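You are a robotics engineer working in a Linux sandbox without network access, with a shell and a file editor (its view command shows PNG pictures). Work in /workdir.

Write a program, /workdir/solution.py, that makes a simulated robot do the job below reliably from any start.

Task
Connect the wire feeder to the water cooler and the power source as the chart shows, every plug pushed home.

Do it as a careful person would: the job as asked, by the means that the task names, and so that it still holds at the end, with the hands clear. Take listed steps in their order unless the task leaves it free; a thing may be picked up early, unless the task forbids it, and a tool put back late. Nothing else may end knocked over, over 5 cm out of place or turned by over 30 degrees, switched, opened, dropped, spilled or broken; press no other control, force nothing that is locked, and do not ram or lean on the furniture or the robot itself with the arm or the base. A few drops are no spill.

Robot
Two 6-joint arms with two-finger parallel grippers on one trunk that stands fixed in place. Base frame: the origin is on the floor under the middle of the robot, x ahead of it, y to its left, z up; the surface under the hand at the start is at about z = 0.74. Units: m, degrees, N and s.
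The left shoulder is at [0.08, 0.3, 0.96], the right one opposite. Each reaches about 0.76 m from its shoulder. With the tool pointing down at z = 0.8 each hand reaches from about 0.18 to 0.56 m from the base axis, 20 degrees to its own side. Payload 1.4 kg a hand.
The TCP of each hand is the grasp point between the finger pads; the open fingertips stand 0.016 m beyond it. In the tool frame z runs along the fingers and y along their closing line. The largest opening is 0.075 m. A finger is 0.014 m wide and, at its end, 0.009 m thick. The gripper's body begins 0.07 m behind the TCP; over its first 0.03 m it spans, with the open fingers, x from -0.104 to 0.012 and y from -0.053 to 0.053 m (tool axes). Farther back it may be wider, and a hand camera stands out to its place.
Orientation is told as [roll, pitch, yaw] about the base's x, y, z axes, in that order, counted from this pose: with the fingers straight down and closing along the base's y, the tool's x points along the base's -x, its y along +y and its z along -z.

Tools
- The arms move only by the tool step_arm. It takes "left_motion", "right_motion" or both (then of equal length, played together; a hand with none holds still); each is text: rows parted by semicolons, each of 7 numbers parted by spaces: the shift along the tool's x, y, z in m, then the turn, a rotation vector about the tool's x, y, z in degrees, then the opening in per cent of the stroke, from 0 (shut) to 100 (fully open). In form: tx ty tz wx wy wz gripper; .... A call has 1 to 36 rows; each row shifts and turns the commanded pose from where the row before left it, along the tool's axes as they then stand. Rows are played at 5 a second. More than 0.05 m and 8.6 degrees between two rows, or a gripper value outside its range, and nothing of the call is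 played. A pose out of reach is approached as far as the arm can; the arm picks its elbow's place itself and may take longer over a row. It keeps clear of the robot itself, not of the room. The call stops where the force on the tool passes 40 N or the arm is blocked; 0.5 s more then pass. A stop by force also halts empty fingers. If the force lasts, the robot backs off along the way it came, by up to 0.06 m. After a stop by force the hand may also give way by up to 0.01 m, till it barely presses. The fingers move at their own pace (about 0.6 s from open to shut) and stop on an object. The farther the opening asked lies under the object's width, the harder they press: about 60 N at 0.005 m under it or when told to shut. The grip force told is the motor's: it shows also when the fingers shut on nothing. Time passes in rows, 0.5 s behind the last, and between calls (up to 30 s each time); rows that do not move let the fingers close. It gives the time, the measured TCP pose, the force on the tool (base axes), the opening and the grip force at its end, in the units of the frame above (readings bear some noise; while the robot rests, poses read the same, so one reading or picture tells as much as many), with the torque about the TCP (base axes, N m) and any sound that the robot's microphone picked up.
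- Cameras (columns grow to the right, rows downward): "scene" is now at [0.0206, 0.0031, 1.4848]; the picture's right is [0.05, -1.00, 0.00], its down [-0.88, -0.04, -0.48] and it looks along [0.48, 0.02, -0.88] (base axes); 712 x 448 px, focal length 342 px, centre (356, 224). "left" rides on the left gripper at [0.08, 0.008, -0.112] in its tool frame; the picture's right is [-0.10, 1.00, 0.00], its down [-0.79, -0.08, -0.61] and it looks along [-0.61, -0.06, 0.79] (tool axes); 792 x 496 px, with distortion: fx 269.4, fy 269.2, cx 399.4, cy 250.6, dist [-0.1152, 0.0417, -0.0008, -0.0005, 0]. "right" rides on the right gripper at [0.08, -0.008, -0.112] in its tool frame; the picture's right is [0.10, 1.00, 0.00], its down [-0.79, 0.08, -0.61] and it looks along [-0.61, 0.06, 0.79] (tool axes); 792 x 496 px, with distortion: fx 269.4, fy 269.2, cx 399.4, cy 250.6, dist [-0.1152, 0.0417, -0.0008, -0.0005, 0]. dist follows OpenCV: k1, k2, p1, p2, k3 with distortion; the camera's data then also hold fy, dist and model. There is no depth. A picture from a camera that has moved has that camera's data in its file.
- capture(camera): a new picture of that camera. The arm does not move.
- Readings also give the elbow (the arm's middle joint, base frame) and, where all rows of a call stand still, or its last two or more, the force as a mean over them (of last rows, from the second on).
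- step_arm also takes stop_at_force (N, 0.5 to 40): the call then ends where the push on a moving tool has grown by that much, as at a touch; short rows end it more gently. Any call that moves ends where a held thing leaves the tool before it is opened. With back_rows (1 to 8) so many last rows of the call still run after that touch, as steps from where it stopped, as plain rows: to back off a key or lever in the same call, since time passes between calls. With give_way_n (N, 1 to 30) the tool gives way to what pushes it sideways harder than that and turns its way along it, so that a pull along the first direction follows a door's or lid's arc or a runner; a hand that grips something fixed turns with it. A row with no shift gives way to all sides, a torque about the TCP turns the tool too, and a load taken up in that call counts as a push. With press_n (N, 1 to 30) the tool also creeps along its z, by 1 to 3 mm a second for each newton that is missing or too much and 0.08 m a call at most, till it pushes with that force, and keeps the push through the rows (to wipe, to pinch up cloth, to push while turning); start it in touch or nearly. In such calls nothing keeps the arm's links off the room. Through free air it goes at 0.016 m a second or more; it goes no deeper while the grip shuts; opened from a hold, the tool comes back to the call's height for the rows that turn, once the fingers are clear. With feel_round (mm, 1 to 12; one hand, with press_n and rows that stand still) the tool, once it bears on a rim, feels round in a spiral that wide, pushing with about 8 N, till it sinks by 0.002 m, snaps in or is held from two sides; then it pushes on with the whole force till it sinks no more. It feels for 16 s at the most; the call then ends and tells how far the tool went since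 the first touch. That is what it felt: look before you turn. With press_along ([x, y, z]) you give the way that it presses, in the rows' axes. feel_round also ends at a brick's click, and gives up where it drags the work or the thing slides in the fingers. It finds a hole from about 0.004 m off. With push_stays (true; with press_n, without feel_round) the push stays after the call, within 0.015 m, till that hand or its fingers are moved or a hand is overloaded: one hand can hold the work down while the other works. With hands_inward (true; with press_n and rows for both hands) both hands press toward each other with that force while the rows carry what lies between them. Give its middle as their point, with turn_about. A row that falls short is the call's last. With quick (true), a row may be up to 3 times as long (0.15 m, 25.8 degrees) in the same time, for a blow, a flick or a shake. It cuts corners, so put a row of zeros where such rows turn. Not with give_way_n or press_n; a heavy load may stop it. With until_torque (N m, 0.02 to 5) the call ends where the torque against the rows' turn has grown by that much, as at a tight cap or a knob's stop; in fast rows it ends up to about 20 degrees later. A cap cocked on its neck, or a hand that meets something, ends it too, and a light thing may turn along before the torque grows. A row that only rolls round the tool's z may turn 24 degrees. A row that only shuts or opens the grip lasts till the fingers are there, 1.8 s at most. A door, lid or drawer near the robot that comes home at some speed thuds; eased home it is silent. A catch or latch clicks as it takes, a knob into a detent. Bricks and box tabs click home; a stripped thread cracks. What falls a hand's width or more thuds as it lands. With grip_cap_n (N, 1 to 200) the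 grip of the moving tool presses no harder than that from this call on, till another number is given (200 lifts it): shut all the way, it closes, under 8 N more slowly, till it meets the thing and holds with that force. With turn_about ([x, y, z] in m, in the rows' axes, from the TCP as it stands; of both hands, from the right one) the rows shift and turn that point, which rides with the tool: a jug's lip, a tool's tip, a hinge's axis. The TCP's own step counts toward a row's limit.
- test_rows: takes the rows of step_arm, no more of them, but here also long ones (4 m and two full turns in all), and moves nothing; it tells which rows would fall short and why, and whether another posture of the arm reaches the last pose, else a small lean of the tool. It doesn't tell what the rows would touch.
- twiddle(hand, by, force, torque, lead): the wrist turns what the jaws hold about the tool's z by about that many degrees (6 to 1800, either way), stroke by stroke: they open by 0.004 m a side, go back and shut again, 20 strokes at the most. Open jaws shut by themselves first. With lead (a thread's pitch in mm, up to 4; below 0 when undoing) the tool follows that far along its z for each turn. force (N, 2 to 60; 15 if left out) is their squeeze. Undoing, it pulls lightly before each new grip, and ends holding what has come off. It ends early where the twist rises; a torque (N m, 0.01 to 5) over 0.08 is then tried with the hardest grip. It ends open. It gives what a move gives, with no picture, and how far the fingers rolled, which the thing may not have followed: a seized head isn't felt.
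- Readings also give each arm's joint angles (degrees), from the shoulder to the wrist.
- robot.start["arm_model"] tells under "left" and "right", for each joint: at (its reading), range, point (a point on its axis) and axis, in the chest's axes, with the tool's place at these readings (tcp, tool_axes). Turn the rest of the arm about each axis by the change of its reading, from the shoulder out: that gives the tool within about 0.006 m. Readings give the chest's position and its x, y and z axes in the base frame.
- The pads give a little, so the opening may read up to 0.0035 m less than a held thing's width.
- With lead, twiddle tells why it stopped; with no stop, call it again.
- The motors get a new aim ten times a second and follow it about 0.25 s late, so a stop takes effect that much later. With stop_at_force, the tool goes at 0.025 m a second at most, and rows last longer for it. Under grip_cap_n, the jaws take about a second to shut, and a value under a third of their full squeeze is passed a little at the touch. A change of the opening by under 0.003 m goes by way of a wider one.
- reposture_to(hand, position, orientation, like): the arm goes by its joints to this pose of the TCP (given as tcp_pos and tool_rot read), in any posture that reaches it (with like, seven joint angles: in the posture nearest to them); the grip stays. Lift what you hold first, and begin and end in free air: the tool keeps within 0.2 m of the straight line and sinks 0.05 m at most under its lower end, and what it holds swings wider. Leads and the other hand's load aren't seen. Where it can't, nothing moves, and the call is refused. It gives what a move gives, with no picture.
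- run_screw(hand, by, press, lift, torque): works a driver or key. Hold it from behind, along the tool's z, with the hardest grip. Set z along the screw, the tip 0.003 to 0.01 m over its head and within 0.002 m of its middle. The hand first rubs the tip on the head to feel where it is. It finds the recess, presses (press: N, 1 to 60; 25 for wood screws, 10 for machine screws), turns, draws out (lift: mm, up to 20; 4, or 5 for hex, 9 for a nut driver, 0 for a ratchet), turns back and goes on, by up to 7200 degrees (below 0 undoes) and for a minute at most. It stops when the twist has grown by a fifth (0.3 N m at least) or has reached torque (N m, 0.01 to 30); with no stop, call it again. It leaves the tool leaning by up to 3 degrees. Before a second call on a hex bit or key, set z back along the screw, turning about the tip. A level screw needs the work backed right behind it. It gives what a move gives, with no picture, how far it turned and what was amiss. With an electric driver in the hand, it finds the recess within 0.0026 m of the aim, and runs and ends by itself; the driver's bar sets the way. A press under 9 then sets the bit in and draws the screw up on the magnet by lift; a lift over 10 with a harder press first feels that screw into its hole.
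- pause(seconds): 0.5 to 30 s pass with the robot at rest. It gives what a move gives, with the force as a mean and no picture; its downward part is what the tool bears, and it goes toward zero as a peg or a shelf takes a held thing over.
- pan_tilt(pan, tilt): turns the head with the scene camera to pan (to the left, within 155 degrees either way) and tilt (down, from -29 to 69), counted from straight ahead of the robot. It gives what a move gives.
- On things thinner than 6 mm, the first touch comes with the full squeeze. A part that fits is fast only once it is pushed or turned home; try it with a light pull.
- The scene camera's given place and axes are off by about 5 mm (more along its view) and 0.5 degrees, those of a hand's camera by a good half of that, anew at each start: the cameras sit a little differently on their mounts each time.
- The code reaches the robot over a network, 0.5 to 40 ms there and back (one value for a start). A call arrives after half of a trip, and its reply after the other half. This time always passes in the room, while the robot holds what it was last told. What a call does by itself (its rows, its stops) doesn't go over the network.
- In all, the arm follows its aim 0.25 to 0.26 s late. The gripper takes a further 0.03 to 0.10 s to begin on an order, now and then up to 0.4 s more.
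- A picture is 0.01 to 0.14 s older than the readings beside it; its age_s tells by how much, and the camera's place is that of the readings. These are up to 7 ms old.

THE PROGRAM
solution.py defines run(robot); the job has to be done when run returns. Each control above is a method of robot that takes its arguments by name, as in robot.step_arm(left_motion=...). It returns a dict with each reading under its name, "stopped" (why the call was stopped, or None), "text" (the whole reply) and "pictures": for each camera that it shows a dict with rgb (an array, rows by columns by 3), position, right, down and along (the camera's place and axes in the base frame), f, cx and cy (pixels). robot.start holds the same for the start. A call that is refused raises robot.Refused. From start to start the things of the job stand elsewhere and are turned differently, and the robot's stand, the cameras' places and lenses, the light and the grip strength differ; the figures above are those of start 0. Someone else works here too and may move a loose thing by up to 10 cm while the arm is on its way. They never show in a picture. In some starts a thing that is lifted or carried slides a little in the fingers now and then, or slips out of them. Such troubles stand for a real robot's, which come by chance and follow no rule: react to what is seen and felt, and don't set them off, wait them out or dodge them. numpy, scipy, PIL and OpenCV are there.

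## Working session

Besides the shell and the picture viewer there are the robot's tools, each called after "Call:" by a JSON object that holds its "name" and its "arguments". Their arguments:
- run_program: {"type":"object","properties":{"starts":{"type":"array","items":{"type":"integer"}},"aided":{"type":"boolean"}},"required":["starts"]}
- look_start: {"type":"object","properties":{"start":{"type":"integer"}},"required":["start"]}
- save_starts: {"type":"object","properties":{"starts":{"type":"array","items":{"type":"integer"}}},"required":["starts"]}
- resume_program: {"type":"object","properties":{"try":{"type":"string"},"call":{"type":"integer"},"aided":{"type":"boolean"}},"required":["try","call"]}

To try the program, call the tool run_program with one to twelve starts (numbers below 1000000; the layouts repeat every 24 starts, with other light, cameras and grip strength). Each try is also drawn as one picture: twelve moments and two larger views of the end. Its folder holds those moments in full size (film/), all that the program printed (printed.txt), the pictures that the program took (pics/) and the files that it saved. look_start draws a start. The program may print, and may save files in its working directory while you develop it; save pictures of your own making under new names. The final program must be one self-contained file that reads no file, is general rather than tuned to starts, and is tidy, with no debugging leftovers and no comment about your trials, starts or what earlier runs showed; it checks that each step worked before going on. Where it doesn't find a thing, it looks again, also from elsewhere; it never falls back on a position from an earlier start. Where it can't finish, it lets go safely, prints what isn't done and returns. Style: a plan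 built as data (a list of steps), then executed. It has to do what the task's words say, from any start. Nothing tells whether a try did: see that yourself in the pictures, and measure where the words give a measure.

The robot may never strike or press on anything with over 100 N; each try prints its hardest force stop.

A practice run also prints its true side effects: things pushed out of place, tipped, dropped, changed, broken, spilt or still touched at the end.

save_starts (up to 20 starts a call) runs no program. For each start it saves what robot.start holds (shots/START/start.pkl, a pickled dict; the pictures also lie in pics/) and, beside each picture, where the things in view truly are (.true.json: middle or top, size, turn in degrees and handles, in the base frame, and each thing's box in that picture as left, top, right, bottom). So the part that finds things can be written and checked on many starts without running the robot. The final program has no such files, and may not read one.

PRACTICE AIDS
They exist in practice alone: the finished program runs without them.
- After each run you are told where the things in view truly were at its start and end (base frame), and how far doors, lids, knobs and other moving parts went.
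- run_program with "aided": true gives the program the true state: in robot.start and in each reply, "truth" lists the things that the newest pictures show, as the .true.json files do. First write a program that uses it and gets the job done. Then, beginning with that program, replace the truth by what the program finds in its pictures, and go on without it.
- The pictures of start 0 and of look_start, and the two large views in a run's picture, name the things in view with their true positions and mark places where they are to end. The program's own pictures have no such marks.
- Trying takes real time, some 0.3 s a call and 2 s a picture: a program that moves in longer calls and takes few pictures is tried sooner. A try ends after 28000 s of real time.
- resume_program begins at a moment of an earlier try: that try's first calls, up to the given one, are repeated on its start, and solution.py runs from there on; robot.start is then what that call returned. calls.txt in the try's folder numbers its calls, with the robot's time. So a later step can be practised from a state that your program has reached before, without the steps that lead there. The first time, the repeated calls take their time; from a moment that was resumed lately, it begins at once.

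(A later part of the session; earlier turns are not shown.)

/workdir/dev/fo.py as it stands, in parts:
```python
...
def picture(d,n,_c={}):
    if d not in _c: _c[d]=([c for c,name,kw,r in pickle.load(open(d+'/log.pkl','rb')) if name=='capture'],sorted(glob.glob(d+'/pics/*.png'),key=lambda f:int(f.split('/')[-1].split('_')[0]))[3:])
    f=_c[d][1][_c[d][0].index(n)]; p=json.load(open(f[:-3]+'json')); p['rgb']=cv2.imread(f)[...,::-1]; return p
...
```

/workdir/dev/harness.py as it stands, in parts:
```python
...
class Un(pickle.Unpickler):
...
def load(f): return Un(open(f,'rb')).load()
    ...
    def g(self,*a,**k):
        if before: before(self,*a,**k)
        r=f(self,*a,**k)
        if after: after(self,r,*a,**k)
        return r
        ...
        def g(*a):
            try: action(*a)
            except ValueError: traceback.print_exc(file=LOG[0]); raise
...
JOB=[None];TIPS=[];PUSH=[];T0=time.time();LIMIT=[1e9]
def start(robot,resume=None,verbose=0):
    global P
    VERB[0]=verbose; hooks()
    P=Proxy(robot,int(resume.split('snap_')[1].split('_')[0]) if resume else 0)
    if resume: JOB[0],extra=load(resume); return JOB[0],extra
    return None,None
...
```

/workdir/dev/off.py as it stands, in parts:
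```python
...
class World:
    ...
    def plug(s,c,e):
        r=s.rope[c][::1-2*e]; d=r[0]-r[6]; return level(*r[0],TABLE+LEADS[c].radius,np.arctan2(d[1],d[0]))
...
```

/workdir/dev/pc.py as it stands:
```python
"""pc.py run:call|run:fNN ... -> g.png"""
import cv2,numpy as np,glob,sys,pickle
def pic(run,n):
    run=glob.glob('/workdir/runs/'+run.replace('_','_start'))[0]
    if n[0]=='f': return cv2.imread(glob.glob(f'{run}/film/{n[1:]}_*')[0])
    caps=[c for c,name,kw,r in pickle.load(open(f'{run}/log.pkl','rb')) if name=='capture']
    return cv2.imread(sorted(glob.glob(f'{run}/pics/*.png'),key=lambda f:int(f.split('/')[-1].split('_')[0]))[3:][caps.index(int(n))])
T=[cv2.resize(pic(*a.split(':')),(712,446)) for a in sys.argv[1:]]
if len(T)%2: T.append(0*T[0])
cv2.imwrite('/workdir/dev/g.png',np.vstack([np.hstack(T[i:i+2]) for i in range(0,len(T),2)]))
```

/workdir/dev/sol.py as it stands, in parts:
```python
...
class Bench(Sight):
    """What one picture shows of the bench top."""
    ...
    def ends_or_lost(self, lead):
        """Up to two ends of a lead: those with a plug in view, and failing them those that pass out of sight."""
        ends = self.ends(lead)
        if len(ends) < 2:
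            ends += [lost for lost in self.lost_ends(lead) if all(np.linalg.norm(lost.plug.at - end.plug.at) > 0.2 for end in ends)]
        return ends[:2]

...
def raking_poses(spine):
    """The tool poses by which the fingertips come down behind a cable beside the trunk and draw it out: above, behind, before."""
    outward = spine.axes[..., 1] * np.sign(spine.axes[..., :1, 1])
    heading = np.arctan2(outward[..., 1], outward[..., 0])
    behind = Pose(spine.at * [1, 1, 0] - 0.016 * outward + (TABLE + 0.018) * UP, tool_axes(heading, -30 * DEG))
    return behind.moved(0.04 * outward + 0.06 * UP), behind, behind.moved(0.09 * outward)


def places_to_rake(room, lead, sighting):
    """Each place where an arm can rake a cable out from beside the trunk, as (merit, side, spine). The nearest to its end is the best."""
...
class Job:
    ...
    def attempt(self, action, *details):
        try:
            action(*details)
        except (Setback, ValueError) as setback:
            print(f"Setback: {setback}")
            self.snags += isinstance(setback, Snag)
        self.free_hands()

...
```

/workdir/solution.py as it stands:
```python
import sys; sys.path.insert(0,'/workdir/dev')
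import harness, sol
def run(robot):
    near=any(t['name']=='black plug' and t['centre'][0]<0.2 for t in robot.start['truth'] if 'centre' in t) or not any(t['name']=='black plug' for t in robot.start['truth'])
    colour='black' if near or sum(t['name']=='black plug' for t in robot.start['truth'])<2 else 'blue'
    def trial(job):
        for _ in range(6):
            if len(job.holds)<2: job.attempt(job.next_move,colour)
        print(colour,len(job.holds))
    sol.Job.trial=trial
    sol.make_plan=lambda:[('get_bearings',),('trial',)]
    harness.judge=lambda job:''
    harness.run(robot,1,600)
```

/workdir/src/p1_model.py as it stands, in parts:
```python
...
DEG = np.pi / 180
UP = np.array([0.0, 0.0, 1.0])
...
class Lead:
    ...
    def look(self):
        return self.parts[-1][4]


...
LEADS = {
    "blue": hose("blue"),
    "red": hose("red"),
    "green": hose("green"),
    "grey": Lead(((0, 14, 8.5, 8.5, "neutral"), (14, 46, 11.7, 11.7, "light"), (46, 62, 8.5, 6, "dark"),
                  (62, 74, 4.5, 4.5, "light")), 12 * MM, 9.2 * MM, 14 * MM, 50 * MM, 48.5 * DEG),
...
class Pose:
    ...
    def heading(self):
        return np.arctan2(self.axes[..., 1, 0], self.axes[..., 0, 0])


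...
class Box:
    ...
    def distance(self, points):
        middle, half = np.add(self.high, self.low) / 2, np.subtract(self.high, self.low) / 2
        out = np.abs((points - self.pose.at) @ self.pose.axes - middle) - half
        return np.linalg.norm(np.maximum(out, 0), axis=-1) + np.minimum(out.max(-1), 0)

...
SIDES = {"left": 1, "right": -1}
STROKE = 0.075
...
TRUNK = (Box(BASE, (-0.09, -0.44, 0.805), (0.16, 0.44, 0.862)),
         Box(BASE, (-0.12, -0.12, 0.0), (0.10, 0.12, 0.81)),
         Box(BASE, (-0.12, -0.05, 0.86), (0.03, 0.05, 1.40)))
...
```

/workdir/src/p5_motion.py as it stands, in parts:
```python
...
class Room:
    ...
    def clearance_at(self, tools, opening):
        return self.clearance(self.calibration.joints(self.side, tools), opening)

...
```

```bash
cd /workdir; cat dev/harness.py
```

```text
"""dev harness: logs calls, snapshots the job; solution.py sets options and calls run"""
import sys,pickle,time,copy,functools,traceback,io,builtins
sys.path.insert(0,'/workdir/dev')
import sol; from sol import *
np.set_printoptions(precision=4,suppress=True,linewidth=200)
class Proxy:
    def __init__(s,robot,n=0):
        s.r=robot; s.start=robot.start; s.Refused=robot.Refused; s.n=n; s.log=[]; s.last=robot.start; s.truth=robot.start.get('truth')
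    def __getattr__(s,name):
        if name.startswith('__'): raise AttributeError(name)
        def call(**kw):
            r=getattr(s.r,name)(**kw); s.n+=1
            if 'time_s' in r: s.last=r
            if 'truth' in r and name=='capture': s.truth=r['truth']
            s.log.append((s.n,name,kw,{k:v for k,v in r.items() if k!='pictures'}))
            for l in r['text'].split('\n'):
                if l and not l.startswith(('left_','right_','time_s','chest','head','truth','left joints','right joints','picture','stops so')) and name!='capture': say('   |',l[:120])
            return r
        return call
P=None; LOG=[None]; FAIL=[]
def say(*a):
    if LOG[0] is None: LOG[0]=open('log.txt','w')
    print(f'[{P.n} {P.last["time_s"]:.0f}s]',*a,file=LOG[0],flush=True)
def told(*a): say('!!',*a); FAIL.append(a)
class Pk(pickle.Pickler):
    def persistent_id(s,o):
        if o is P: return 'robot'
        if isinstance(o,(Bench,View)): return 'none'
class Un(pickle.Unpickler):
    def persistent_load(s,i): return P if i=='robot' else None
def snap(job,tag,extra=None):
    with open(f'snap_{P.n:03d}_{tag}.pkl','wb') as f: Pk(f).dump((job,extra))
def load(f): return Un(open(f,'rb')).load()
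def wrap(cls,name,before=None,after=None):
    f=getattr(cls,name)
    def g(self,*a,**k):
        if before: before(self,*a,**k)
        r=f(self,*a,**k)
        if after: after(self,r,*a,**k)
        return r
    setattr(cls,name,g)
def tplug(colour,near):
    c=[t for t in (P.truth or []) if t['name']==colour+' plug' and 'centre' in t]
    return min(c,key=lambda t:np.linalg.norm(np.array(t['centre'])-near)) if c else None
def cmp(colour,plug):
    c=plug.at-plug.ahead*LEADS[colour].length/2; t=tplug(colour,c)
    return '' if t is None else "T(%.0f %.1f %.1f)"%tuple((np.array(t['centre'])-c)@plug.axes*1e3)+f" tilt {t['tilt']}"
def fr(p):
    q=JOB[0].calibration.panel('feeder').inverse()@p; return f'{-q.at[0]*100:.0f}/{q.at[1]*100:+.0f}@{q.heading/DEG:.0f}'
def hs(h): return f"{h.side[0].upper()} {fr(h.spine)} s{h.behind*1e3:.0f}{' flip' if h.flip else ''} l{h.lean/DEG:.0f} r{h.roll/DEG:.0f} m{h.merit*1e3:.0f} match {h.sighting.match:.2f}"
def ts(side,tool):
    j=JOB[0]; p=tool@j.holds[side].in_hand; return f'{side[0].upper()} {fr(p)} h{(p.at[2]-TABLE)*100:.0f}'+(f' dip{-np.arcsin(np.clip(p.ahead[2],-1,1))/DEG:.0f}' if abs(p.ahead[2])>0.1 else '')+(f' r{np.arctan2(p.axes[2,1],p.axes[2,2])/DEG:.0f}' if abs(p.axes[2,1])>0.1 else '')
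VERB=[0]
def hooks():
    sol.print=told
    wrap(Job,'choose_hold',after=lambda j,r,*a:say('hold',hs(r[0]),cmp(r[0].colour,r[0].sighting.plug)) if r[0] else say('nohold',[(fr(e.plug),round(e.credit,2),int(e.shown.sum())) for e in r[1]]))
    wrap(Job,'aim_again',after=lambda j,h,h0:(AIM.__setitem__(0,h),say('aimed' if h is not h0 else 'BLIND',np.round((h0.spine.inverse()@h.spine).at[:2]*1e3,1),f'{(h.spine.heading-h0.spine.heading)/DEG:.1f}',cmp(h.colour,h.spine@level(h.behind,0,0,0)) if h.ready else '')))
    def grip(b,r,side,o):
        if o==0 and not AIM[0]: say('shut',b.opening[side])
        if o==0 and AIM[0]:
            j=JOB[0]; h=AIM[0]; t=h.tools_at(h.spine)[0]; e=t.inverse()@j.tool(side); say('shut',b.opening[side],'F',b.force[side],'tool err',np.round((j.tool(side).at-t.at)@h.spine.axes*1e3,1),np.round(turn_vector(e.axes)/DEG,1))
    wrap(Body,'set_grip',after=grip)
    def lk(j,v,cam,*a,**k):
        if cam!='scene':
            d=j.drift[cam]; t=j.calibration.true_tool(cam,j.body.read[cam])
            if VERB[0]>1 or not v.anchored: say('look',cam,v.anchored,'drift',np.round(((d@t).at-t.at)*1e3,1),np.round(turn_vector(d.axes)/DEG,2),np.round(j.calibration.state[Calibration.SLOTS[cam]][:6]/DEG,1))
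        elif not v.anchored: say('look scene',v.anchored)
        snap(j,'look',(cam,v.pose))
    wrap(Job,'look',after=lk)
    def ph(p):
        j=p.job; side,mouth,held=p.side,p.mouth,p.plug; h=j.holds[side]; snap(j,'push',(side,h.lead,mouth,held)); PUSH[:]=[side,mouth,held]; say('push',side[0].upper()+h.machine[0],'roll',round(np.arcsin(mouth.axes[2,1])/DEG),'held',np.round((nominal_plug(h.lead).inverse()@held).at*1e3,1),cmp(h.colour,j.tool(side)@held))
    def done(*a):
        if TIPS: say('   tips',''.join(TIPS))
        PUSH.clear(); TIPS.clear()
    wrap(Push,'run',before=lambda p,*a:ph(p),after=done); wrap(Push,'find_rim',after=lambda p,r:TIPS.append(' rim %.1f'%(r*1e3))); wrap(Push,'drive',before=lambda p,r:TIPS.append(' [%.1f %.1f %.1f:'%((p.tip[0]-r)*1e3,*p.tip[1:]*1e3)),after=lambda p,d,r:TIPS.append(' =%.1f]'%(d*1e3)))
    def pl(b,r,paths,*a,**k):
        if PUSH and TIPS and TIPS[-1][-1] in ':)':
            side=PUSH[0]; TIPS.append('(%.1f %.1f %.1f %.0fN)'%(*((JOB[0].tool(side)@PUSH[2]).at-PUSH[1].at)@spin(2,PUSH[1].heading)*1e3,-b.force[side]@PUSH[1].ahead))
    wrap(Body,'play',after=pl)
    wrap(Job,'free_hands',before=done)
    def go(j,goals,**k):
        if set(goals)&set(j.holds): say('carry',' '.join(ts(s,t) for s,t in goals.items()))
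    wrap(Job,'go',before=go)
    wrap(Job,'put_down',before=lambda j,h:say('down',h.side[0].upper()))
    wrap(Job,'hoist',before=lambda j,h:say('hoist',h.side[0].upper()))
    wrap(Job,'let_go',before=lambda j,h:say('letgo',h.side[0].upper()))
    wrap(Job,'take_hanging',before=lambda j,h:(AIM.__setitem__(0,None),say('take',other(h.side)[0].upper())),after=lambda j,r,h:say('taken',j.body.opening[other(h.side)],np.round((nominal_plug(h.lead).inverse()@j.holds[other(h.side)].plug).at*1e3,1)))
    wrap(Job,'view',after=lambda j,v,*a,**k:(setattr(v,'n',P.n),setattr(v,'raw',v.pose)))
    orise=sol.held_plug
    def ro(view,lead,plug):
        p=orise(view,lead,plug); d=plug.inverse()@p; r=d.at[2]; colour=[c for c in LEADS if LEADS[c] is lead][0]; say('rise %.1f/%.0f'%(r*1e3,d.ahead[2]/DEG),cmp(colour,p),'est %.0f'%(90+p.ahead[2]/DEG)); pickle.dump((colour,plug,view.pose,view.camera,JOB[0].calibration.mount,JOB[0].body.opening,r,tplug(colour,plug.at)),open(f'rise_{P.n:03d}.pkl','wb')); return p
    sol.held_plug=ro
    wrap(Job,'unplug',before=lambda j,c:(AIM.__setitem__(0,None),say('unplug')))
    def pb(p,rim): PUSH[:]=[p.side,p.mouth,p.plug]; TIPS.append(' pull:')
    wrap(Push,'pull',before=pb)
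    wrap(Job,'reach_for_hanging',after=lambda j,r,h:say('hangs',np.round((r.at-j.hanging(h.side).at[-1])*100)))
    ofit=sol.fit_hanging
    def fh(sights,lead,guess,doubt):
        plug,cab,m=ofit(sights,lead,guess,doubt); colour=[c for c in LEADS if LEADS[c] is lead][0]; d=guess.inverse()@plug; mid=level(-lead.length/2,0,0,0)
        say('fit',len(sights),'m%.2f'%m,'moved',np.round((mid.inverse()@d@mid).at*1e3,1),np.round(turn_vector(d.axes)[1:]/DEG,1),'tilt %.1f'%(np.arccos(-plug.ahead[2])/DEG),'b%.1f'%(-(plug.inverse()@cab).ahead[2]/DEG),''.join(str(getattr(s.view,'anchored',''))[:1] for s in sights),cmp(colour,plug))
        pickle.dump((colour,guess,plug,sights[-1].view.pose,sights[-1].view.camera,JOB[0].calibration.mount,JOB[0].tool(sights[-1].view.camera),[(s.view.n,s.view.pose,s.view.raw,getattr(s.view,'anchored',None)) for s in sights]),open(f'fit_{P.n:03d}.pkl','wb')); return plug,cab,m
    sol.fit_hanging=fh
    wrap(Job,'get_bearings',after=lambda j,r:say('arms',j.arms,'mounted',j.mounted))
    def cn(j,colour,**k):
        if sum(c==colour for c,_ in j.seated)<2: say('==',colour,f'real {time.time()-T0:.0f}')
    def ch(j,colour):
        snap(j,'step',colour)
        if time.time()-T0>LIMIT[0]: raise TimeoutError
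    wrap(Job,'next_move',before=ch)
    def att(j,action,*a):
        def g(*a):
            try: action(*a)
            except ValueError: traceback.print_exc(file=LOG[0]); raise
        return oatt(j,g,*a)
    oatt=Job.attempt; Job.attempt=att
    wrap(Job,'connect',before=cn); wrap(Job,'lay_out',before=cn)
    wrap(Job,'__init__',after=lambda j,*a:JOB.__setitem__(0,j))
AIM=[None]
JOB=[None];TIPS=[];PUSH=[];T0=time.time();LIMIT=[1e9]
def start(robot,resume=None,verbose=0):
    global P
    VERB[0]=verbose; hooks()
    P=Proxy(robot,int(resume.split('snap_')[1].split('_')[0]) if resume else 0)
    if resume: JOB[0],extra=load(resume); return JOB[0],extra
    return None,None
def judge(job):
    P.capture(camera='scene'); out=[]
    for colour,lead in LEADS.items():
        for m,_ in CHART[colour]:
            s=job.calibration.socket(m,colour); c=s.at+s.ahead*(lead.pin-lead.length/2); t=tplug(colour,c)
            e=None if t is None else (np.array(t['centre'])-c)@s.axes*1e3
            ok=e is not None and np.abs(e).max()<5; say('end',colour,m,(colour,m) in job.seated,None if e is None else e.round(1))
            if not ok or (colour,m) not in job.seated: out.append(colour+'/'+m[0])
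    return out
def run(robot,verbose=1,limit=1200):
    LIMIT[0]=limit; start(robot,None,verbose)
    try: sol.run(P)
    except TimeoutError: print('TIMEOUT')
    except Exception: traceback.print_exc(file=LOG[0]); print(traceback.format_exc()[-400:])
    finally:
        miss=judge(JOB[0]) if P.truth else '?'; print('seated',len(JOB[0].seated),'missing',miss,'setbacks',len(FAIL),f'real {time.time()-T0:.0f} cpu {time.process_time():.0f}'); finish()
def finish(): pickle.dump(P.log,open('log.pkl','wb'))
```

```bash
cd /workdir; cat > solution.py <<'E'
import sys; sys.path.insert(0,'/workdir/dev')
import harness, sol
def run(robot):
    near=any(t['name']=='black plug' and t['centre'][0]<0.2 for t in robot.start['truth'] if 'centre' in t) or sum(t['name']=='black plug' for t in robot.start['truth'])<2
    colour='black' if near else 'blue'
    def trial(job):
        for _ in range(7):
            if len(job.holds)<2: job.attempt(job.next_move,colour)
        print(colour,len(job.holds))
    sol.Job.trial=trial
    sol.make_plan=lambda:[('get_bearings',),('trial',)]
    harness.judge=lambda job:''
    harness.run(robot,1,600)
E
cp solution.py dev/short.py
```

```text
(no output)
```

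Call:
{"name": "run_program", "arguments": {"starts": [70,94,22,72,96,67,66], "aided": true}}

```text
start 70: the program ran to its end; ended at 88 s after 24 calls; force stops 2, the hardest at 42 N; side effects: hook black lead is still touched; picture: runs/041_start70/film.png
truly, at the start (base frame, m): blue hose middle [0.388, 0.17, 0.747]; blue plug middle [0.354, 0.416, 0.749], turned -170.0 degrees; blue plug middle [0.407, -0.077, 0.749], turned 0.0 degrees; red hose middle [0.309, 0.022, 0.747]; red plug middle [0.3, 0.27, 0.749], turned -175.0 degrees; red plug middle [0.309, -0.226, 0.749], turned -11.0 degrees; green hose middle [0.322, -0.115, 0.748]; green plug middle [0.365, 0.124, 0.75], turned -48.0 degrees; green plug middle [0.345, -0.36, 0.749], turned -169.0 degrees; grey lead middle [0.232, -0.089, 0.748]; grey plug middle [0.345, 0.134, 0.752], turned -32.0 degrees; grey plug middle [0.164, -0.328, 0.752], turned 174.0 degrees; black lead middle [0.301, 0.11, 0.757]; black plug middle [0.142, 0.317, 0.753], turned 36.0 degrees; black plug middle [0.448, -0.105, 0.755], turned -145.0 degrees; water cooler middle [0.554, 0.294, 0.861], turned -91.0 degrees
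truly, at the end (base frame, m): blue hose middle [0.395, 0.167, 0.746]; blue plug middle [0.384, 0.415, 0.749], turned -176.0 degrees; blue plug middle [0.401, -0.081, 0.749], turned 180.0 degrees; red hose middle [0.309, 0.022, 0.747]; red plug middle [0.299, 0.27, 0.749], turned -175.0 degrees; red plug middle [0.309, -0.226, 0.749], turned -12.0 degrees; green hose middle [0.322, -0.115, 0.748]; green plug middle [0.365, 0.124, 0.75], turned -56.0 degrees; green plug middle [0.345, -0.36, 0.749], turned -169.0 degrees; grey lead middle [0.233, -0.089, 0.748]; grey plug middle [0.345, 0.134, 0.752], turned -33.0 degrees; grey plug middle [0.164, -0.328, 0.752], turned 174.0 degrees; black lead middle [0.198, -0.197, 0.77]; black plug middle [0.05, -0.102, 0.604], turned 17.0 degrees; black plug middle [0.292, -0.392, 0.812], turned -172.0 degrees; power source middle [0.592, -0.252, 0.871], turned -94.0 degrees
black 1
seated 0 missing  setbacks 6 real 144 cpu 39

start 94: the program ran to its end; ended at 115 s after 33 calls; force stops 3, the hardest at 44 N; side effects: hook black lead b is still touched; picture: runs/041_start94/film.png
truly, at the start (base frame, m): blue hose middle [0.388, 0.17, 0.747]; blue plug middle [0.354, 0.416, 0.749], turned -170.0 degrees; blue plug middle [0.407, -0.077, 0.749], turned 0.0 degrees; red hose middle [0.309, 0.022, 0.747]; red plug middle [0.3, 0.27, 0.749], turned -175.0 degrees; red plug middle [0.309, -0.226, 0.749], turned -11.0 degrees; green hose middle [0.322, -0.115, 0.748]; green plug middle [0.365, 0.124, 0.75], turned -48.0 degrees; green plug middle [0.345, -0.36, 0.749], turned -169.0 degrees; grey lead middle [0.232, -0.089, 0.748]; grey plug middle [0.345, 0.134, 0.752], turned -32.0 degrees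; grey plug middle [0.164, -0.328, 0.752], turned 174.0 degrees; black lead middle [0.301, 0.11, 0.757]; black plug middle [0.142, 0.317, 0.753], turned 36.0 degrees; black plug middle [0.448, -0.105, 0.755], turned -145.0 degrees; water cooler middle [0.554, 0.294, 0.861], turned -91.0 degrees
truly, at the end (base frame, m): blue hose middle [0.387, 0.167, 0.746]; blue plug middle [0.351, 0.412, 0.749], turned -169.0 degrees; blue plug middle [0.398, -0.08, 0.749], turned -1.0 degrees; red hose middle [0.298, 0.023, 0.747]; red plug middle [0.298, 0.269, 0.749], turned -176.0 degrees; red plug middle [0.245, -0.214, 0.749], turned -36.0 degrees; green hose middle [0.287, -0.112, 0.748]; green plug middle [0.372, 0.12, 0.75], turned -112.0 degrees; green plug middle [0.217, -0.35, 0.749], turned 164.0 degrees; grey lead middle [0.147, -0.032, 0.683]; grey plug middle [0.32, 0.07, 0.756], turned 116.0 degrees; black plug middle [0.161, -0.261, 0.776], turned 29.0 degrees; water cooler middle [0.554, 0.294, 0.861], turned -91.0 degrees; power source middle [0.592, -0.252, 0.871], turned -94.0 degrees
black 0
seated 0 missing  setbacks 7 real 176 cpu 44

start 22: the program ran to its end; ended at 94 s after 26 calls; force stops 3, the hardest at 61 N; side effects: none; picture: runs/041_start22/film.png
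truly, at the start (base frame, m): blue hose middle [0.388, 0.17, 0.747]; blue plug middle [0.354, 0.416, 0.749], turned -170.0 degrees; blue plug middle [0.407, -0.077, 0.749], turned 0.0 degrees; red hose middle [0.309, 0.022, 0.747]; red plug middle [0.3, 0.27, 0.749], turned -175.0 degrees; red plug middle [0.309, -0.226, 0.749], turned -11.0 degrees; green hose middle [0.322, -0.115, 0.748]; green plug middle [0.365, 0.124, 0.75], turned -48.0 degrees; green plug middle [0.345, -0.36, 0.749], turned -169.0 degrees; grey lead middle [0.232, -0.089, 0.748]; grey plug middle [0.345, 0.134, 0.752], turned -32.0 degrees; grey plug middle [0.164, -0.328, 0.752], turned 174.0 degrees; black lead middle [0.301, 0.11, 0.757]; black plug middle [0.142, 0.317, 0.753], turned 36.0 degrees; black plug middle [0.448, -0.105, 0.755], turned -145.0 degrees; water cooler middle [0.554, 0.294, 0.861], turned -91.0 degrees
truly, at the end (base frame, m): blue hose middle [0.386, 0.166, 0.746]; blue plug middle [0.35, 0.411, 0.749], turned -169.0 degrees; blue plug middle [0.398, -0.081, 0.749], turned -2.0 degrees; red hose middle [0.309, 0.022, 0.747]; red plug middle [0.299, 0.269, 0.749], turned -175.0 degrees; red plug middle [0.302, -0.226, 0.75], turned -37.0 degrees; green hose middle [0.322, -0.115, 0.748]; green plug middle [0.365, 0.124, 0.75], turned -62.0 degrees; green plug middle [0.345, -0.36, 0.749], turned -169.0 degrees; grey lead middle [0.232, -0.089, 0.747]; grey plug middle [0.345, 0.134, 0.752], turned -33.0 degrees; black lead middle [0.304, -0.236, 0.757]; black plug middle [0.467, -0.433, 0.753], turned -152.0 degrees; water cooler middle [0.554, 0.294, 0.861], turned -91.0 degrees; power source middle [0.592, -0.252, 0.871], turned -94.0 degrees
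black 0
seated 0 missing  setbacks 7 real 159 cpu 40

start 72: the program ran to its end; ended at 126 s after 48 calls; force stops 0; side effects: hook black lead a is still touched; hook black lead b is still touched; picture: runs/041_start72/film.png
truly, at the start (base frame, m): blue hose middle [0.382, 0.149, 0.746]; blue plug middle [0.384, 0.397, 0.749], turned 178.0 degrees; blue plug middle [0.381, -0.099, 0.749], turned 176.0 degrees; red hose middle [0.323, 0.195, 0.746]; red plug middle [0.347, 0.441, 0.749], turned 172.0 degrees; red plug middle [0.299, -0.052, 0.749], turned 173.0 degrees; green hose middle [0.328, -0.118, 0.746]; green plug middle [0.336, 0.13, 0.749], turned 177.0 degrees; green plug middle [0.32, -0.367, 0.749], turned 174.0 degrees; grey lead middle [0.246, -0.133, 0.746]; grey plug middle [0.244, 0.118, 0.752], turned -179.0 degrees; grey plug middle [0.252, -0.384, 0.752], turned 1.0 degrees; black lead middle [0.176, 0.014, 0.748]; black plug middle [0.179, 0.275, 0.753], turned -1.0 degrees; black plug middle [0.174, -0.247, 0.753], turned 180.0 degrees; water cooler middle [0.56, 0.3, 0.861], turned -90.0 degrees
truly, at the end (base frame, m): blue hose middle [0.382, 0.149, 0.746]; blue plug middle [0.384, 0.397, 0.749], turned 178.0 degrees; blue plug middle [0.381, -0.099, 0.749], turned 176.0 degrees; red hose middle [0.325, 0.195, 0.746]; red plug middle [0.347, 0.442, 0.749], turned 174.0 degrees; red plug middle [0.299, -0.052, 0.749], turned -6.0 degrees; green hose middle [0.328, -0.118, 0.746]; green plug middle [0.338, 0.13, 0.749], turned 177.0 degrees; green plug middle [0.32, -0.367, 0.749], turned -3.0 degrees; grey lead middle [0.263, -0.133, 0.746]; grey plug middle [0.304, 0.114, 0.752], turned -12.0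 degrees; grey plug middle [0.249, -0.383, 0.752], turned -178.0 degrees; black lead middle [0.257, -0.209, 1.218]; black plug middle [0.219, -0.094, 1.439], turned -107.0 degrees; black plug middle [0.259, -0.249, 0.977], turned 75.0 degrees; power source middle [0.596, -0.268, 0.871], turned -106.0 degrees
black 2
seated 0 missing  setbacks 1 real 178 cpu 42

start 96: the program ran to its end; ended at 125 s after 48 calls; force stops 0; side effects: hook black lead a is still touched; hook black lead b is still touched; picture: runs/041_start96/film.png
truly, at the start (base frame, m): blue hose middle [0.382, 0.149, 0.746]; blue plug middle [0.384, 0.397, 0.749], turned 178.0 degrees; blue plug middle [0.381, -0.099, 0.749], turned 176.0 degrees; red hose middle [0.323, 0.195, 0.746]; red plug middle [0.347, 0.441, 0.749], turned 172.0 degrees; red plug middle [0.299, -0.052, 0.749], turned 173.0 degrees; green hose middle [0.328, -0.118, 0.746]; green plug middle [0.336, 0.13, 0.749], turned 177.0 degrees; green plug middle [0.32, -0.367, 0.749], turned 174.0 degrees; grey lead middle [0.246, -0.133, 0.746]; grey plug middle [0.244, 0.118, 0.752], turned -179.0 degrees; grey plug middle [0.252, -0.384, 0.752], turned 1.0 degrees; black lead middle [0.176, 0.014, 0.748]; black plug middle [0.179, 0.275, 0.753], turned -1.0 degrees; black plug middle [0.174, -0.247, 0.753], turned 180.0 degrees; water cooler middle [0.56, 0.3, 0.861], turned -90.0 degrees
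truly, at the end (base frame, m): blue hose middle [0.382, 0.149, 0.746]; blue plug middle [0.384, 0.397, 0.749], turned 178.0 degrees; blue plug middle [0.381, -0.099, 0.749], turned 176.0 degrees; red hose middle [0.325, 0.195, 0.746]; red plug middle [0.346, 0.442, 0.749], turned -6.0 degrees; red plug middle [0.3, -0.052, 0.749], turned 174.0 degrees; green hose middle [0.328, -0.118, 0.746]; green plug middle [0.34, 0.13, 0.749], turned 176.0 degrees; green plug middle [0.32, -0.367, 0.749], turned -2.0 degrees; grey lead middle [0.262, -0.132, 0.746]; grey plug middle [0.28, 0.119, 0.752], turned 175.0 degrees; grey plug middle [0.249, -0.383, 0.752], turned -1.0 degrees; black lead middle [0.3, -0.175, 1.2]; black plug middle [0.298, -0.053, 1.43], turned -39.0 degrees; black plug middle [0.298, -0.223, 0.957], turned 140.0 degrees; power source middle [0.596, -0.268, 0.871], turned -106.0 degrees
black 2
seated 0 missing  setbacks 1 real 180 cpu 41

start 67: the program ran to its end; ended at 93 s after 41 calls; force stops 0; side effects: hook blue lead a is still touched; hook blue lead b is still touched; picture: runs/041_start67/film.png
truly, at the start (base frame, m): blue hose middle [0.488, 0.329, 0.746]; blue plug middle [0.538, 0.572, 0.749], turned -12.0 degrees; blue plug middle [0.439, 0.086, 0.749], turned 168.0 degrees; red hose middle [0.342, 0.164, 0.746]; red plug middle [0.329, 0.412, 0.749], turned -180.0 degrees; red plug middle [0.356, -0.083, 0.749], turned -179.0 degrees; green hose middle [0.379, -0.049, 0.746]; green plug middle [0.357, 0.199, 0.749], turned -176.0 degrees; green plug middle [0.4, -0.296, 0.749], turned -179.0 degrees; grey lead middle [0.306, 0.008, 0.746]; grey plug middle [0.284, 0.258, 0.752], turned -174.0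 degrees; grey plug middle [0.332, -0.241, 0.752], turned 6.0 degrees; black lead middle [0.246, 0.097, 0.748]; black plug middle [0.261, 0.358, 0.753], turned -4.0 degrees; black plug middle [0.23, -0.164, 0.753], turned 177.0 degrees; power source middle [0.656, -0.194, 0.871], turned -91.0 degrees
truly, at the end (base frame, m): blue hose middle [0.348, 0.145, 1.165]; blue plug middle [0.375, 0.211, 0.942], turned -62.0 degrees; blue plug middle [0.261, -0.001, 1.318], turned 130.0 degrees; red hose middle [0.342, 0.164, 0.746]; red plug middle [0.329, 0.412, 0.749], turned -180.0 degrees; red plug middle [0.356, -0.083, 0.749], turned -179.0 degrees; green hose middle [0.379, -0.049, 0.746]; green plug middle [0.357, 0.199, 0.749], turned -176.0 degrees; green plug middle [0.4, -0.296, 0.749], turned -179.0 degrees; grey lead middle [0.306, 0.008, 0.746]; grey plug middle [0.284, 0.258, 0.752], turned -174.0 degrees; grey plug middle [0.332, -0.241, 0.752], turned 6.0 degrees; black lead middle [0.246, 0.097, 0.748]; black plug middle [0.261, 0.358, 0.753], turned -4.0 degrees; black plug middle [0.23, -0.164, 0.753], turned 177.0 degrees; water cooler middle [0.595, 0.331, 0.861], turned -82.0 degrees
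blue 2
seated 0 missing  setbacks 2 real 158 cpu 34

start 66: the program ran to its end; ended at 95 s after 41 calls; force stops 0; side effects: hook blue lead a is still touched; hook blue lead b is still touched; picture: runs/041_start66/film.png
truly, at the start (base frame, m): blue hose middle [0.464, 0.143, 0.746]; blue plug middle [0.525, 0.383, 0.749], turned 162.0 degrees; blue plug middle [0.407, -0.098, 0.749], turned -14.0 degrees; red hose middle [0.356, -0.016, 0.746]; red plug middle [0.355, 0.232, 0.749], turned 176.0 degrees; red plug middle [0.357, -0.264, 0.749], turned 179.0 degrees; green hose middle [0.385, -0.148, 0.746]; green plug middle [0.371, 0.1, 0.749], turned 179.0 degrees; green plug middle [0.4, -0.396, 0.749], turned -178.0 degrees; grey lead middle [0.295, -0.125, 0.746]; grey plug middle [0.271, 0.125, 0.752], turned -174.0 degrees; grey plug middle [0.321, -0.374, 0.752], turned 6.0 degrees; black lead middle [0.242, -0.037, 0.748]; black plug middle [0.247, 0.224, 0.753], turned -1.0 degrees; black plug middle [0.237, -0.298, 0.753], turned 179.0 degrees; water cooler middle [0.61, 0.2, 0.861], turned -90.0 degrees
truly, at the end (base frame, m): blue hose middle [0.345, 0.106, 1.18]; blue plug middle [0.331, 0.203, 0.974], turned 24.0 degrees; blue plug middle [0.36, -0.087, 1.304], turned -176.0 degrees; red hose middle [0.356, -0.016, 0.746]; red plug middle [0.355, 0.232, 0.749], turned 176.0 degrees; red plug middle [0.357, -0.264, 0.749], turned 179.0 degrees; green hose middle [0.385, -0.148, 0.746]; green plug middle [0.371, 0.1, 0.749], turned -171.0 degrees; green plug middle [0.4, -0.396, 0.749], turned -176.0 degrees; grey lead middle [0.295, -0.125, 0.746]; grey plug middle [0.271, 0.125, 0.752], turned -174.0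 degrees; grey plug middle [0.321, -0.374, 0.752], turned 6.0 degrees; black lead middle [0.242, -0.037, 0.748]; black plug middle [0.247, 0.224, 0.753], turned -1.0 degrees; black plug middle [0.237, -0.298, 0.753], turned 179.0 degrees; water cooler middle [0.61, 0.2, 0.861], turned -90.0 degrees
blue 2
seated 0 missing  setbacks 1 real 156 cpu 35
```

```bash
cd /workdir; for s in 70 94 22 67 66; do echo == $s; grep -E 'hold|carry|!!|aimed' runs/041_start$s/log.txt | cut -c1-130 | head -8; done; cd dev; python3 path2.py 041_start70 9 19 1 | cut -c1-200; cat ../runs/041_start70/calls.txt | cut -c1-60 | sed -n 9,20p; python3 pc.py 041_70:f04 041_70:f05 041_70:f06 041_70:f07
```

```text
== 70
[10 25s] hold R 6/-8@-50 s130 flip l-20 r0 m7 match 0.40 T(2 -0.6 2.0) tilt 83
[10 25s] !! Setback: the black lead was not seen in the open
[11 25s] hold R 6/-8@-46 s130 flip l-20 r0 m7 match 0.35 T(1 -1.2 2.0) tilt 83
[13 42s] aimed [-0.6 -6. ] -5.8 
[17 48s] carry R 14/-41@-88 h6
[17 48s] !! Setback: there is no clear way
[17 48s] carry R 14/-41@-88 h6
[18 63s] carry R 14/-42@-85 h48 r60
== 94
[10 26s] hold R 6/-8@-50 s130 flip l-20 r0 m3 match 0.49 T(3 -0.3 2.0) tilt 83
[10 26s] !! Setback: the black lead was not seen in the open
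[11 26s] hold R 6/-8@-50 s130 flip l-20 r0 m3 match 0.50 T(3 -0.5 2.0) tilt 83
[13 40s] aimed [-0.2 -3.6] -3.7 
[17 47s] carry R 14/-41@-88 h6
[18 58s] carry R 14/-43@-85 h48 r60
[19 63s] !! Setback: a move was stopped in row 21 (right hand): the force on the tool passed its limit at 41 N (the readings are f
[19 63s] carry R 14/-41@-88 h6
== 22
[10 24s] hold R 6/-8@-49 s130 flip l-20 r0 m7 match 0.34 T(-1 -0.3 2.0) tilt 83
[10 24s] !! Setback: the black lead was not seen in the open
[11 24s] hold R 6/-8@-45 s130 flip l-20 r0 m7 match 0.39 T(-1 0.3 2.0) tilt 83
[13 41s] aimed [-0.3 -2.3] -6.6 
[17 47s] carry R 14/-41@-88 h6
[17 47s] !! Setback: there is no clear way
[17 47s] carry R 14/-41@-88 h6
[18 65s] carry R 9/-28@-55 h50 dip-20 r45
== 67
[10 25s] hold R 8/-0@-105 s28 flip l20 r-15 m9 match 0.48 T(-2 -2.4 0.0) tilt 90
[12 32s] aimed [-0.   1.2] 1.4 
[16 39s] carry R 19/-0@-91 h6
[17 43s] !! Setback: the right arm fell short
[17 43s] carry R 19/-0@-91 h6
[18 46s] carry R 8/-10@-46 h58 r75
[19 52s] !! Setback: the right arm fell short
[19 52s] carry R 19/-12@-91 h58 r75
== 66
[10 26s] hold R 8/-3@-103 s28 flip l0 r-15 m9 match 0.45 T(1 -0.8 0.0) tilt 90
[12 33s] aimed [0.  0.7] -1.1 
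[16 40s] carry R 16/-3@-90 h6
[17 44s] carry R 1/+13@-15 h61 dip-20 r105
[19 53s] !! Setback: the right arm fell short
[19 53s] carry R 5/+10@-30 h61 dip-20 r120
[24 68s] carry R 13/-3@-29 h56 dip-20 r120
9 right 10/-14 h15 | 9/-17 h18 | 9/-19 h22 | 9/-21 h25 | 8/-24 h28 | 8/-26 h32 | 7/-28 h35 | 7/-31 h39 | 7/-33 h42 | 6/-35 h45 | 6/-35 h45
12 right 7/-34 h44 | 7/-33 h42 | 7/-32 h41 | 8/-31 h39 | 8/-30 h38 | 8/-29 h36 | 9/-28 h35 | 9/-27 h33 | 9/-26 h32 | 9/-24 h30 | 9/-22 h28 | 8/-20 h26 | 8/-18 h24 | 8/-16 h21 | 8/-14 h19 | 8/-12 h17 |
14 right 5/-9 h8 | 6/-9 h7 | 6/-9 h5 | 6/-9 h5
15 right 6/-9 h5 | 6/-9 h4 | 6/-9 h4 | 6/-8 h3 | 6/-8 h3 | 6/-8 h3 | 6/-8 h2 | 6/-8 h2
16 right 6/-8 h2 | 6/-8 h2
17 right 6/-8 h3 | 6/-9 h5
18 right 6/-8 h6 | 6/-8 h8 | 7/-8 h8 | 8/-8 h9 | 8/-10 h8 | 9/-11 h8 | 9/-13 h7 | 10/-15 h7 | 10/-17 h7 | 11/-19 h6 | 11/-20 h6 | 11/-22 h7 | 11/-23 h7 | 11/-25 h7 | 11/-26 h7 | 11/-27 h7 | 11/-29 h7 
19 right 14/-41 h9 | 14/-41 h11 | 14/-41 h14 | 14/-41 h16 | 14/-41 h18 | 14/-41 h20 | 14/-41 h22 | 14/-41 h24 | 14/-41 h26 | 14/-41 h28 | 14/-42 h30 | 14/-42 h32 | 14/-42 h34 | 15/-42 h36 | 15/-42 h38
9 24.7 s step_arm
10 24.7 s capture
11 29.7 s capture
12 41.5 s step_arm
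13 41.5 s capture
14 43.4 s step_arm
15 45.5 s step_arm
16 46.6 s step_arm
17 47.6 s step_arm
18 63.3 s step_arm
19 68.4 s step_arm
20 74.4 s step_arm
```

View /workdir/dev/g.png

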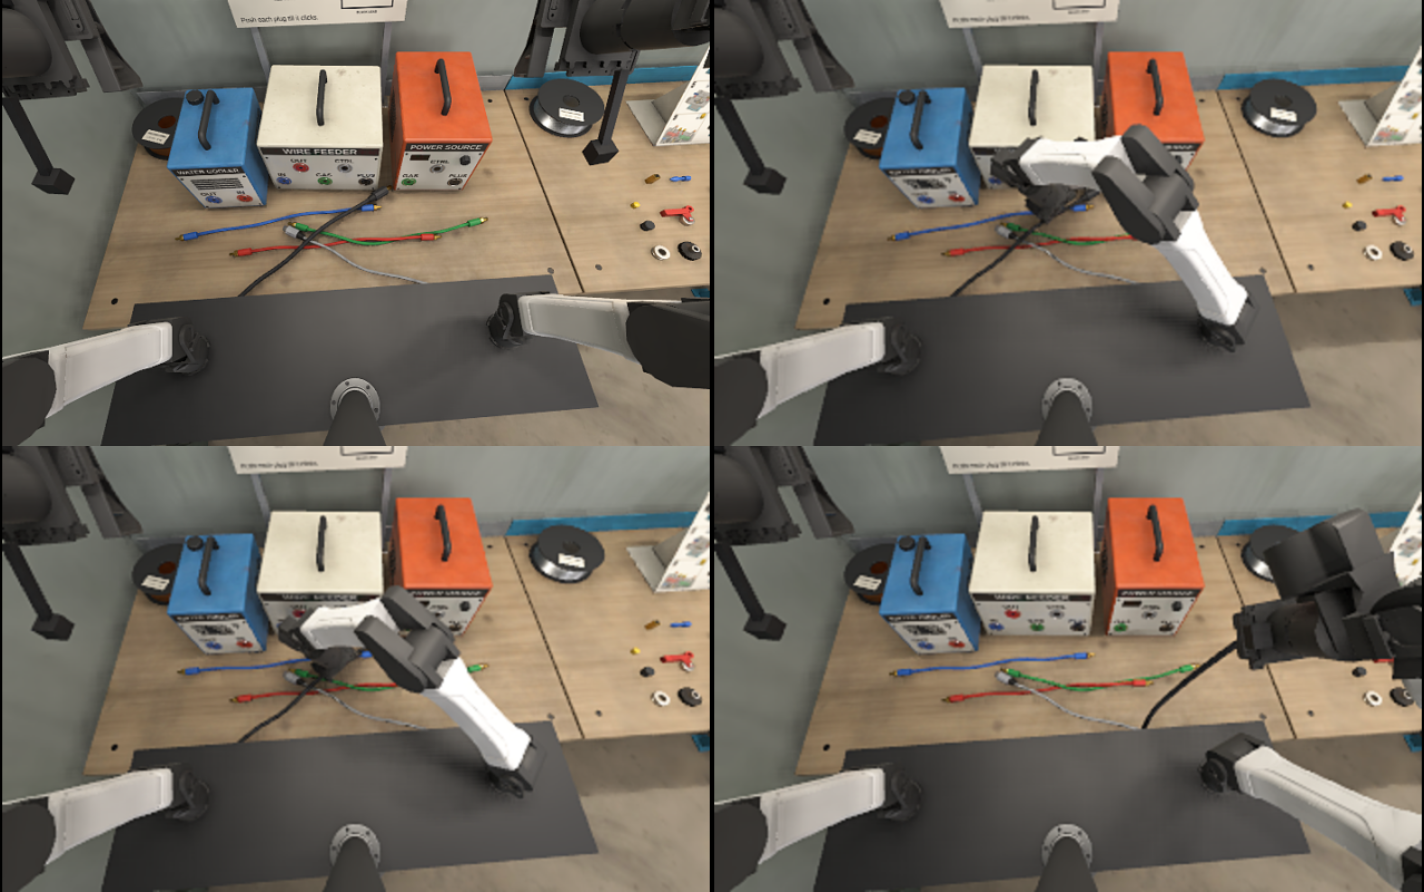

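```bash
cd /workdir/dev; cat > rk.py <<'E'
import sys,glob,pickle,json; sys.path.insert(0,'/workdir/dev')
import harness as H, sol; from sol import *
from PIL import Image
def pic(d,n):
    f=[f for f in sorted(glob.glob(f'{d}/pics/*_scene.png'))]; return f
d='/workdir/runs/041_start70'
print(pic(d,0)); 
E
python3 rk.py; sed -n 1,25p fo.py; sed -n 235,291p ../src/p4_leads.py
```

```text
['/workdir/runs/041_start70/pics/000_scene.png', '/workdir/runs/041_start70/pics/004_scene.png', '/workdir/runs/041_start70/pics/013_scene.png', '/workdir/runs/041_start70/pics/014_scene.png', '/workdir/runs/041_start70/pics/032_scene.png']
import sys,glob,pickle,json,time; sys.path.insert(0,'/workdir/dev')
import harness as H; from sol import *
def picture(d,n,_c={}):
    if d not in _c: _c[d]=([c for c,name,kw,r in pickle.load(open(d+'/log.pkl','rb')) if name=='capture'],sorted(glob.glob(d+'/pics/*.png'),key=lambda f:int(f.split('/')[-1].split('_')[0]))[3:])
    f=_c[d][1][_c[d][0].index(n)]; p=json.load(open(f[:-3]+'json')); p['rgb']=cv2.imread(f)[...,::-1]; return p
if __name__=='__main__':
  for run in sys.argv[1:]:
    d='/workdir/runs/'+run; print(run)
    for f in sorted(glob.glob(d+'/rise_*')):
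        n=int(f[-7:-4]); job,(cam,pose)=H.load(f'{d}/snap_{n:03d}_look.pkl'); C=job.calibration
        v=View(cam,picture(d,n)); v.pose=pose; v.mark_hand(C.mount[cam],job.body.opening[cam]); out=[]
        for name in MACHINES:
            last=C.state[C.SLOTS[name]].copy(); m,vis,pl=C.fitted(v,name,last,(2,))
            if vis<50: continue
            t=time.time(); r=C.follow(v,name)
            out.append(f'{name[0]}{m}/{vis}'+(f' MOVED {np.round((C.state[C.SLOTS[name]]-last)*[1e3,1e3,57.3],1)} {C.fitted(v,name,C.state[C.SLOTS[name]],(2,))[0]} {time.time()-t:.1f}s' if r else ''))
        print(' ',n,cam[0],job.holds[cam].machine[0],*out,end=' |')
    print()
            heading = heading + bend
            step = level(x + SPINE_STEP * np.cos(heading), y + SPINE_STEP * np.sin(heading), height, heading)
            shown = self.shows(lead.look, step.points([(-0.006, 0, 0), (0, 0.002, 0), (0, -0.002, 0)])).mean(1)
            spill = self.spill(lead.look, step.points([(0, side, 0), (0, -side, 0)])).max(1)
            shown = np.where(shown > 0, shown * (1 - 0.9 * spill), np.maximum(shown, -0.5))
            marks = marks[parent] + shown - 2 * bend ** 2 - 2 * (bend - last_bend) ** 2
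            paths = np.concatenate([paths[parent], np.column_stack([step.at[:, :2], heading, bend, shown])[:, None]], 1)
            order = np.argsort(-marks)
            cells = np.rint(paths[order, -1, :3] / [0.003, 0.003, 8 * DEG])
            keep = order[np.sort(np.unique(cells, axis=0, return_index=True)[1])[:120]]
            paths, marks = paths[keep], marks[keep]
        x, y, heading, _, shown = paths[0, 1:].T
        return level(x, y, height, heading), shown

    def sighting(self, lead, plug, match):
        """A plug in view with the cable behind it."""
        rear = plug @ level(-lead.length, 0, 0, np.pi)
        cable, shown = self.trace(lead, rear, CABLE_LENGTH)
        on_plug = np.arange(lead.pin + 0.014, lead.length - 0.004, 0.008)
        spine = level(*np.vstack([plug.at - on_plug[:, None] * plug.ahead, cable.at]).T,
                      np.r_[np.full(len(on_plug), plug.heading), cable.heading + np.pi])
        behind = np.r_[on_plug, lead.length + SPINE_STEP * np.arange(1, len(shown) + 1)]
        return Sighting(plug, match, spine, behind, np.r_[np.ones(len(on_plug)), shown] > 0.3, self)

    def ends(self, lead):
        """The sightings of this lead's plugs, the most credible first."""
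        if lead.look not in self.found:
            ends = [self.sighting(lead, plug, match) for plug, match in self.plugs(lead) if match > PLUG_MATCH]
            self.found[lead.look] = sorted((end for end in ends if end.credit > PLUG_MATCH - 0.1), key=lambda end: -end.credit)
        return list(self.found[lead.look])

    def crossing(self, upper, lower):
        """The points where one lead lies on another."""
        over, under = (np.vstack([np.zeros((0, 3))] + [end.course for end in self.ends(lead)[:2]]) for lead in (upper, lower))
        points = over[(distances(over[:, :2], under[:, :2]) < 0.004).any(1)]
        on_top = len(points) and (self.shows(upper.look, points) - self.shows(lower.look, points)).sum() > 0
        return points if on_top else points[:0]

    def lost_ends(self, lead):
        """Where a cable in view passes out of sight, each taken as an end with its plug just beyond."""
        spots = self.spots(lead.look, TABLE + lead.cable_radius, lead.cable_radius, 300)
        if len(spots) < 10:
            return []
        index, heading = grid(np.arange(len(spots)), np.arange(18) * np.pi / 18).T
        seeds = level(*spots[index.astype(int)].T, heading)
        shown = self.shows(lead.look, seeds.points(grid(np.arange(-0.03, 0.031, 0.006), (-0.011, 0, 0.011), [0])))
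        seed = seeds[np.argmax(shown.reshape(len(index), -1, 3).mean(1) @ [-0.5, 1, -0.5])]
        ends = []
        for way in (0, np.pi):
            cable, shown = self.trace(lead, seed @ level(0, 0, 0, way), CABLE_LENGTH)
            last = np.argmax(np.cumsum(shown - 0.15))
            end = self.sighting(lead, cable[last] @ level(lead.length + 0.01, 0, 0, 0), 0.0)
            end.shown &= end.behind > lead.length
            if end.shown.sum() > 6:
                ends.append(end)
        return ends
```

```bash
cd /workdir/dev; cat > rk.py <<'E'
import sys,glob,pickle,json; sys.path.insert(0,'/workdir/dev')
import harness as H, sol; from sol import *
from fo import picture
run,n,colour=sys.argv[1].replace('_','_start'),int(sys.argv[2]),sys.argv[3]
d='/workdir/runs/'+run
job,_=H.load(f'{d}/snap_{n:03d}_look.pkl'); H.JOB[0]=job
b=Bench(job.look('scene',picture(d,n)),job.calibration,job.seated)
for e in b.ends_or_lost(LEADS[colour]):
    print('end',e.plug.at.round(3),e.match,''.join('x' if s else '.' for s in e.shown))
    for side in SIDES:
        room=job.room(side); g=np.array([room.clearance_at(t,STROKE) for t in raking_poses(e.spine)])
        for i in range(len(e.shown)):
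            if e.spine.at[i,0]<0.3 and side=='left': print(side,e.spine.at[i,:2].round(3),round(e.spine.heading[i]/DEG),e.shown[i],(g[:,i]*1e3).round(),TRUNK[0].distance(e.spine.at[i]+0.08*UP).round(3))
        print(len(places_to_rake(room,LEADS[colour],e)))
E
python3 rk.py 041_70 10 black; grep -n "TRUNK =" -A3 ../src/p1_model.py; sed -n 140,160p ../src/p5_motion.py
```

```text
end [ 0.467 -0.137  0.753] 0.38041064 xxxxxx...x..xxxxxxxxx..xxxxxxxxxxxxxxx.....
left [0.292 0.131] -44 True [-47. -16. -94.] 0.132
left [0.284 0.139] -44 True [-48. -18. -95.] 0.124
left [0.276 0.148] -49 True [-51. -21. -98.] 0.116
left [0.268 0.157] -49 True [-52. -26. -96.] 0.108
left [0.26  0.166] -49 True [-46. -20. -87.] 0.1
left [0.253 0.176] -54 True [-46. -19. -90.] 0.093
left [0.246 0.186] -54 True [-38. -12. -83.] 0.086
left [0.24  0.196] -59 True [-41. -10. -86.] 0.08
left [0.234 0.206] -59 True [-38.  -4. -79.] 0.074
left [0.227 0.216] -54 True [-23.   8. -63.] 0.067
left [0.219 0.225] -49 True [ -7.  22. -45.] 0.059
left [0.211 0.234] -49 True [  1.  16. -36.] 0.051
left [0.203 0.243] -49 True [  9.   8. -27.] 0.043
left [0.195 0.252] -49 False [ 15.   0. -14.] 0.035
left [0.187 0.261] -49 False [ 7. -7. -4.] 0.027
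left [0.18 0.27] -49 False [ -1. -10.   9.] 0.02
left [0.172 0.279] -49 False [ -8. -10.  23.] 0.012
left [0.164 0.288] -49 False [-11. -15.  25.] 0.004
0
0
end [0.139 0.322 0.745] 0.0 ......xxxxxxxxxxxxxxxx..xxxxxxxxx..xx..xx..
left [0.161 0.296] 130 False [-13. -18.  25.] 0.001
left [0.166 0.29 ] 130 False [-10. -13.  25.] 0.006
left [0.171 0.284] 130 False [ -8. -10.  25.] 0.011
left [0.176 0.278] 130 False [ -3. -10.  15.] 0.016
left [0.181 0.272] 130 False [  2. -10.   5.] 0.021
left [0.186 0.266] 130 False [ 7. -8. -4.] 0.026
left [0.199 0.25 ] 130 True [ 11.   5. -20.] 0.039
left [0.206 0.241] 125 True [ -3.  16. -44.] 0.046
left [0.214 0.231] 130 True [ -4.  20. -41.] 0.054
left [0.222 0.222] 130 True [-12.  18. -49.] 0.062
left [0.229 0.213] 130 True [-19.  10. -57.] 0.069
left [0.236 0.203] 125 True [-35.  -3. -74.] 0.076
left [0.242 0.193] 120 True [-41. -13. -90.] 0.082
left [0.249 0.183] 125 True [-42. -16. -88.] 0.089
left [0.256 0.173] 125 True [-50. -22. -95.] 0.096
left [0.263 0.163] 125 True [-54. -26. -96.] 0.103
left [0.271 0.154] 130 True [-52. -27. -94.] 0.111
left [0.278 0.145] 130 True [-51. -16. -94.] 0.118
left [0.286 0.136] 130 True [-41. -14. -85.] 0.126
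left [0.294 0.127] 135 True [-41. -12. -87.] 0.134
0
0
252:TRUNK = (Box(BASE, (-0.09, -0.44, 0.805), (0.16, 0.44, 0.862)),
253-         Box(BASE, (-0.12, -0.12, 0.0), (0.10, 0.12, 0.81)),
254-         Box(BASE, (-0.12, -0.05, 0.86), (0.03, 0.05, 1.40)))
255-SHOULDERS = tuple(Box(level(0.06, 0.3 * way, 0.86, 0), (-0.05, -0.05, 0), (0.06, 0.05, 0.1)) for way in (-1, 1))
        gap[..., -2:] += 0.05
        over_bench = centres[..., 2] - TABLE + 0.03 * (np.arange(len(radii)) < FINGER_COUNT)
        least = np.minimum((np.minimum(gap, over_bench) - radii).min(-1), self.leeway(q))
        return least if self.far_balls is None else np.minimum(least, gap_between((centres, radii), self.far_balls))

    def clearance_at(self, tools, opening):
        return self.clearance(self.calibration.joints(self.side, tools), opening)

    def across_to_loops(self, spines, alongs):
        """The least distance, seen from above, between the hanging leads and some points along each spine."""
        return distances(spines.points(grid(alongs, [0], [0]))[..., :2], self.loops[:, :2]).min((-2, -1))

    def gap_to_loops(self, tools, balls):
        """The least gap between the hanging leads and some balls (x, y, z, radius) that ride on the tool."""
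        return (distances(tools.points(balls[:, :3]), self.loops).min(-1) - balls[:, 3]).min(-1) - 0.012


@dataclass
class Mover:
    """An arm about to move. Its load is some points, in the tool's frame, on a lead that it carries: the first on the cable."""
    room: Room
```

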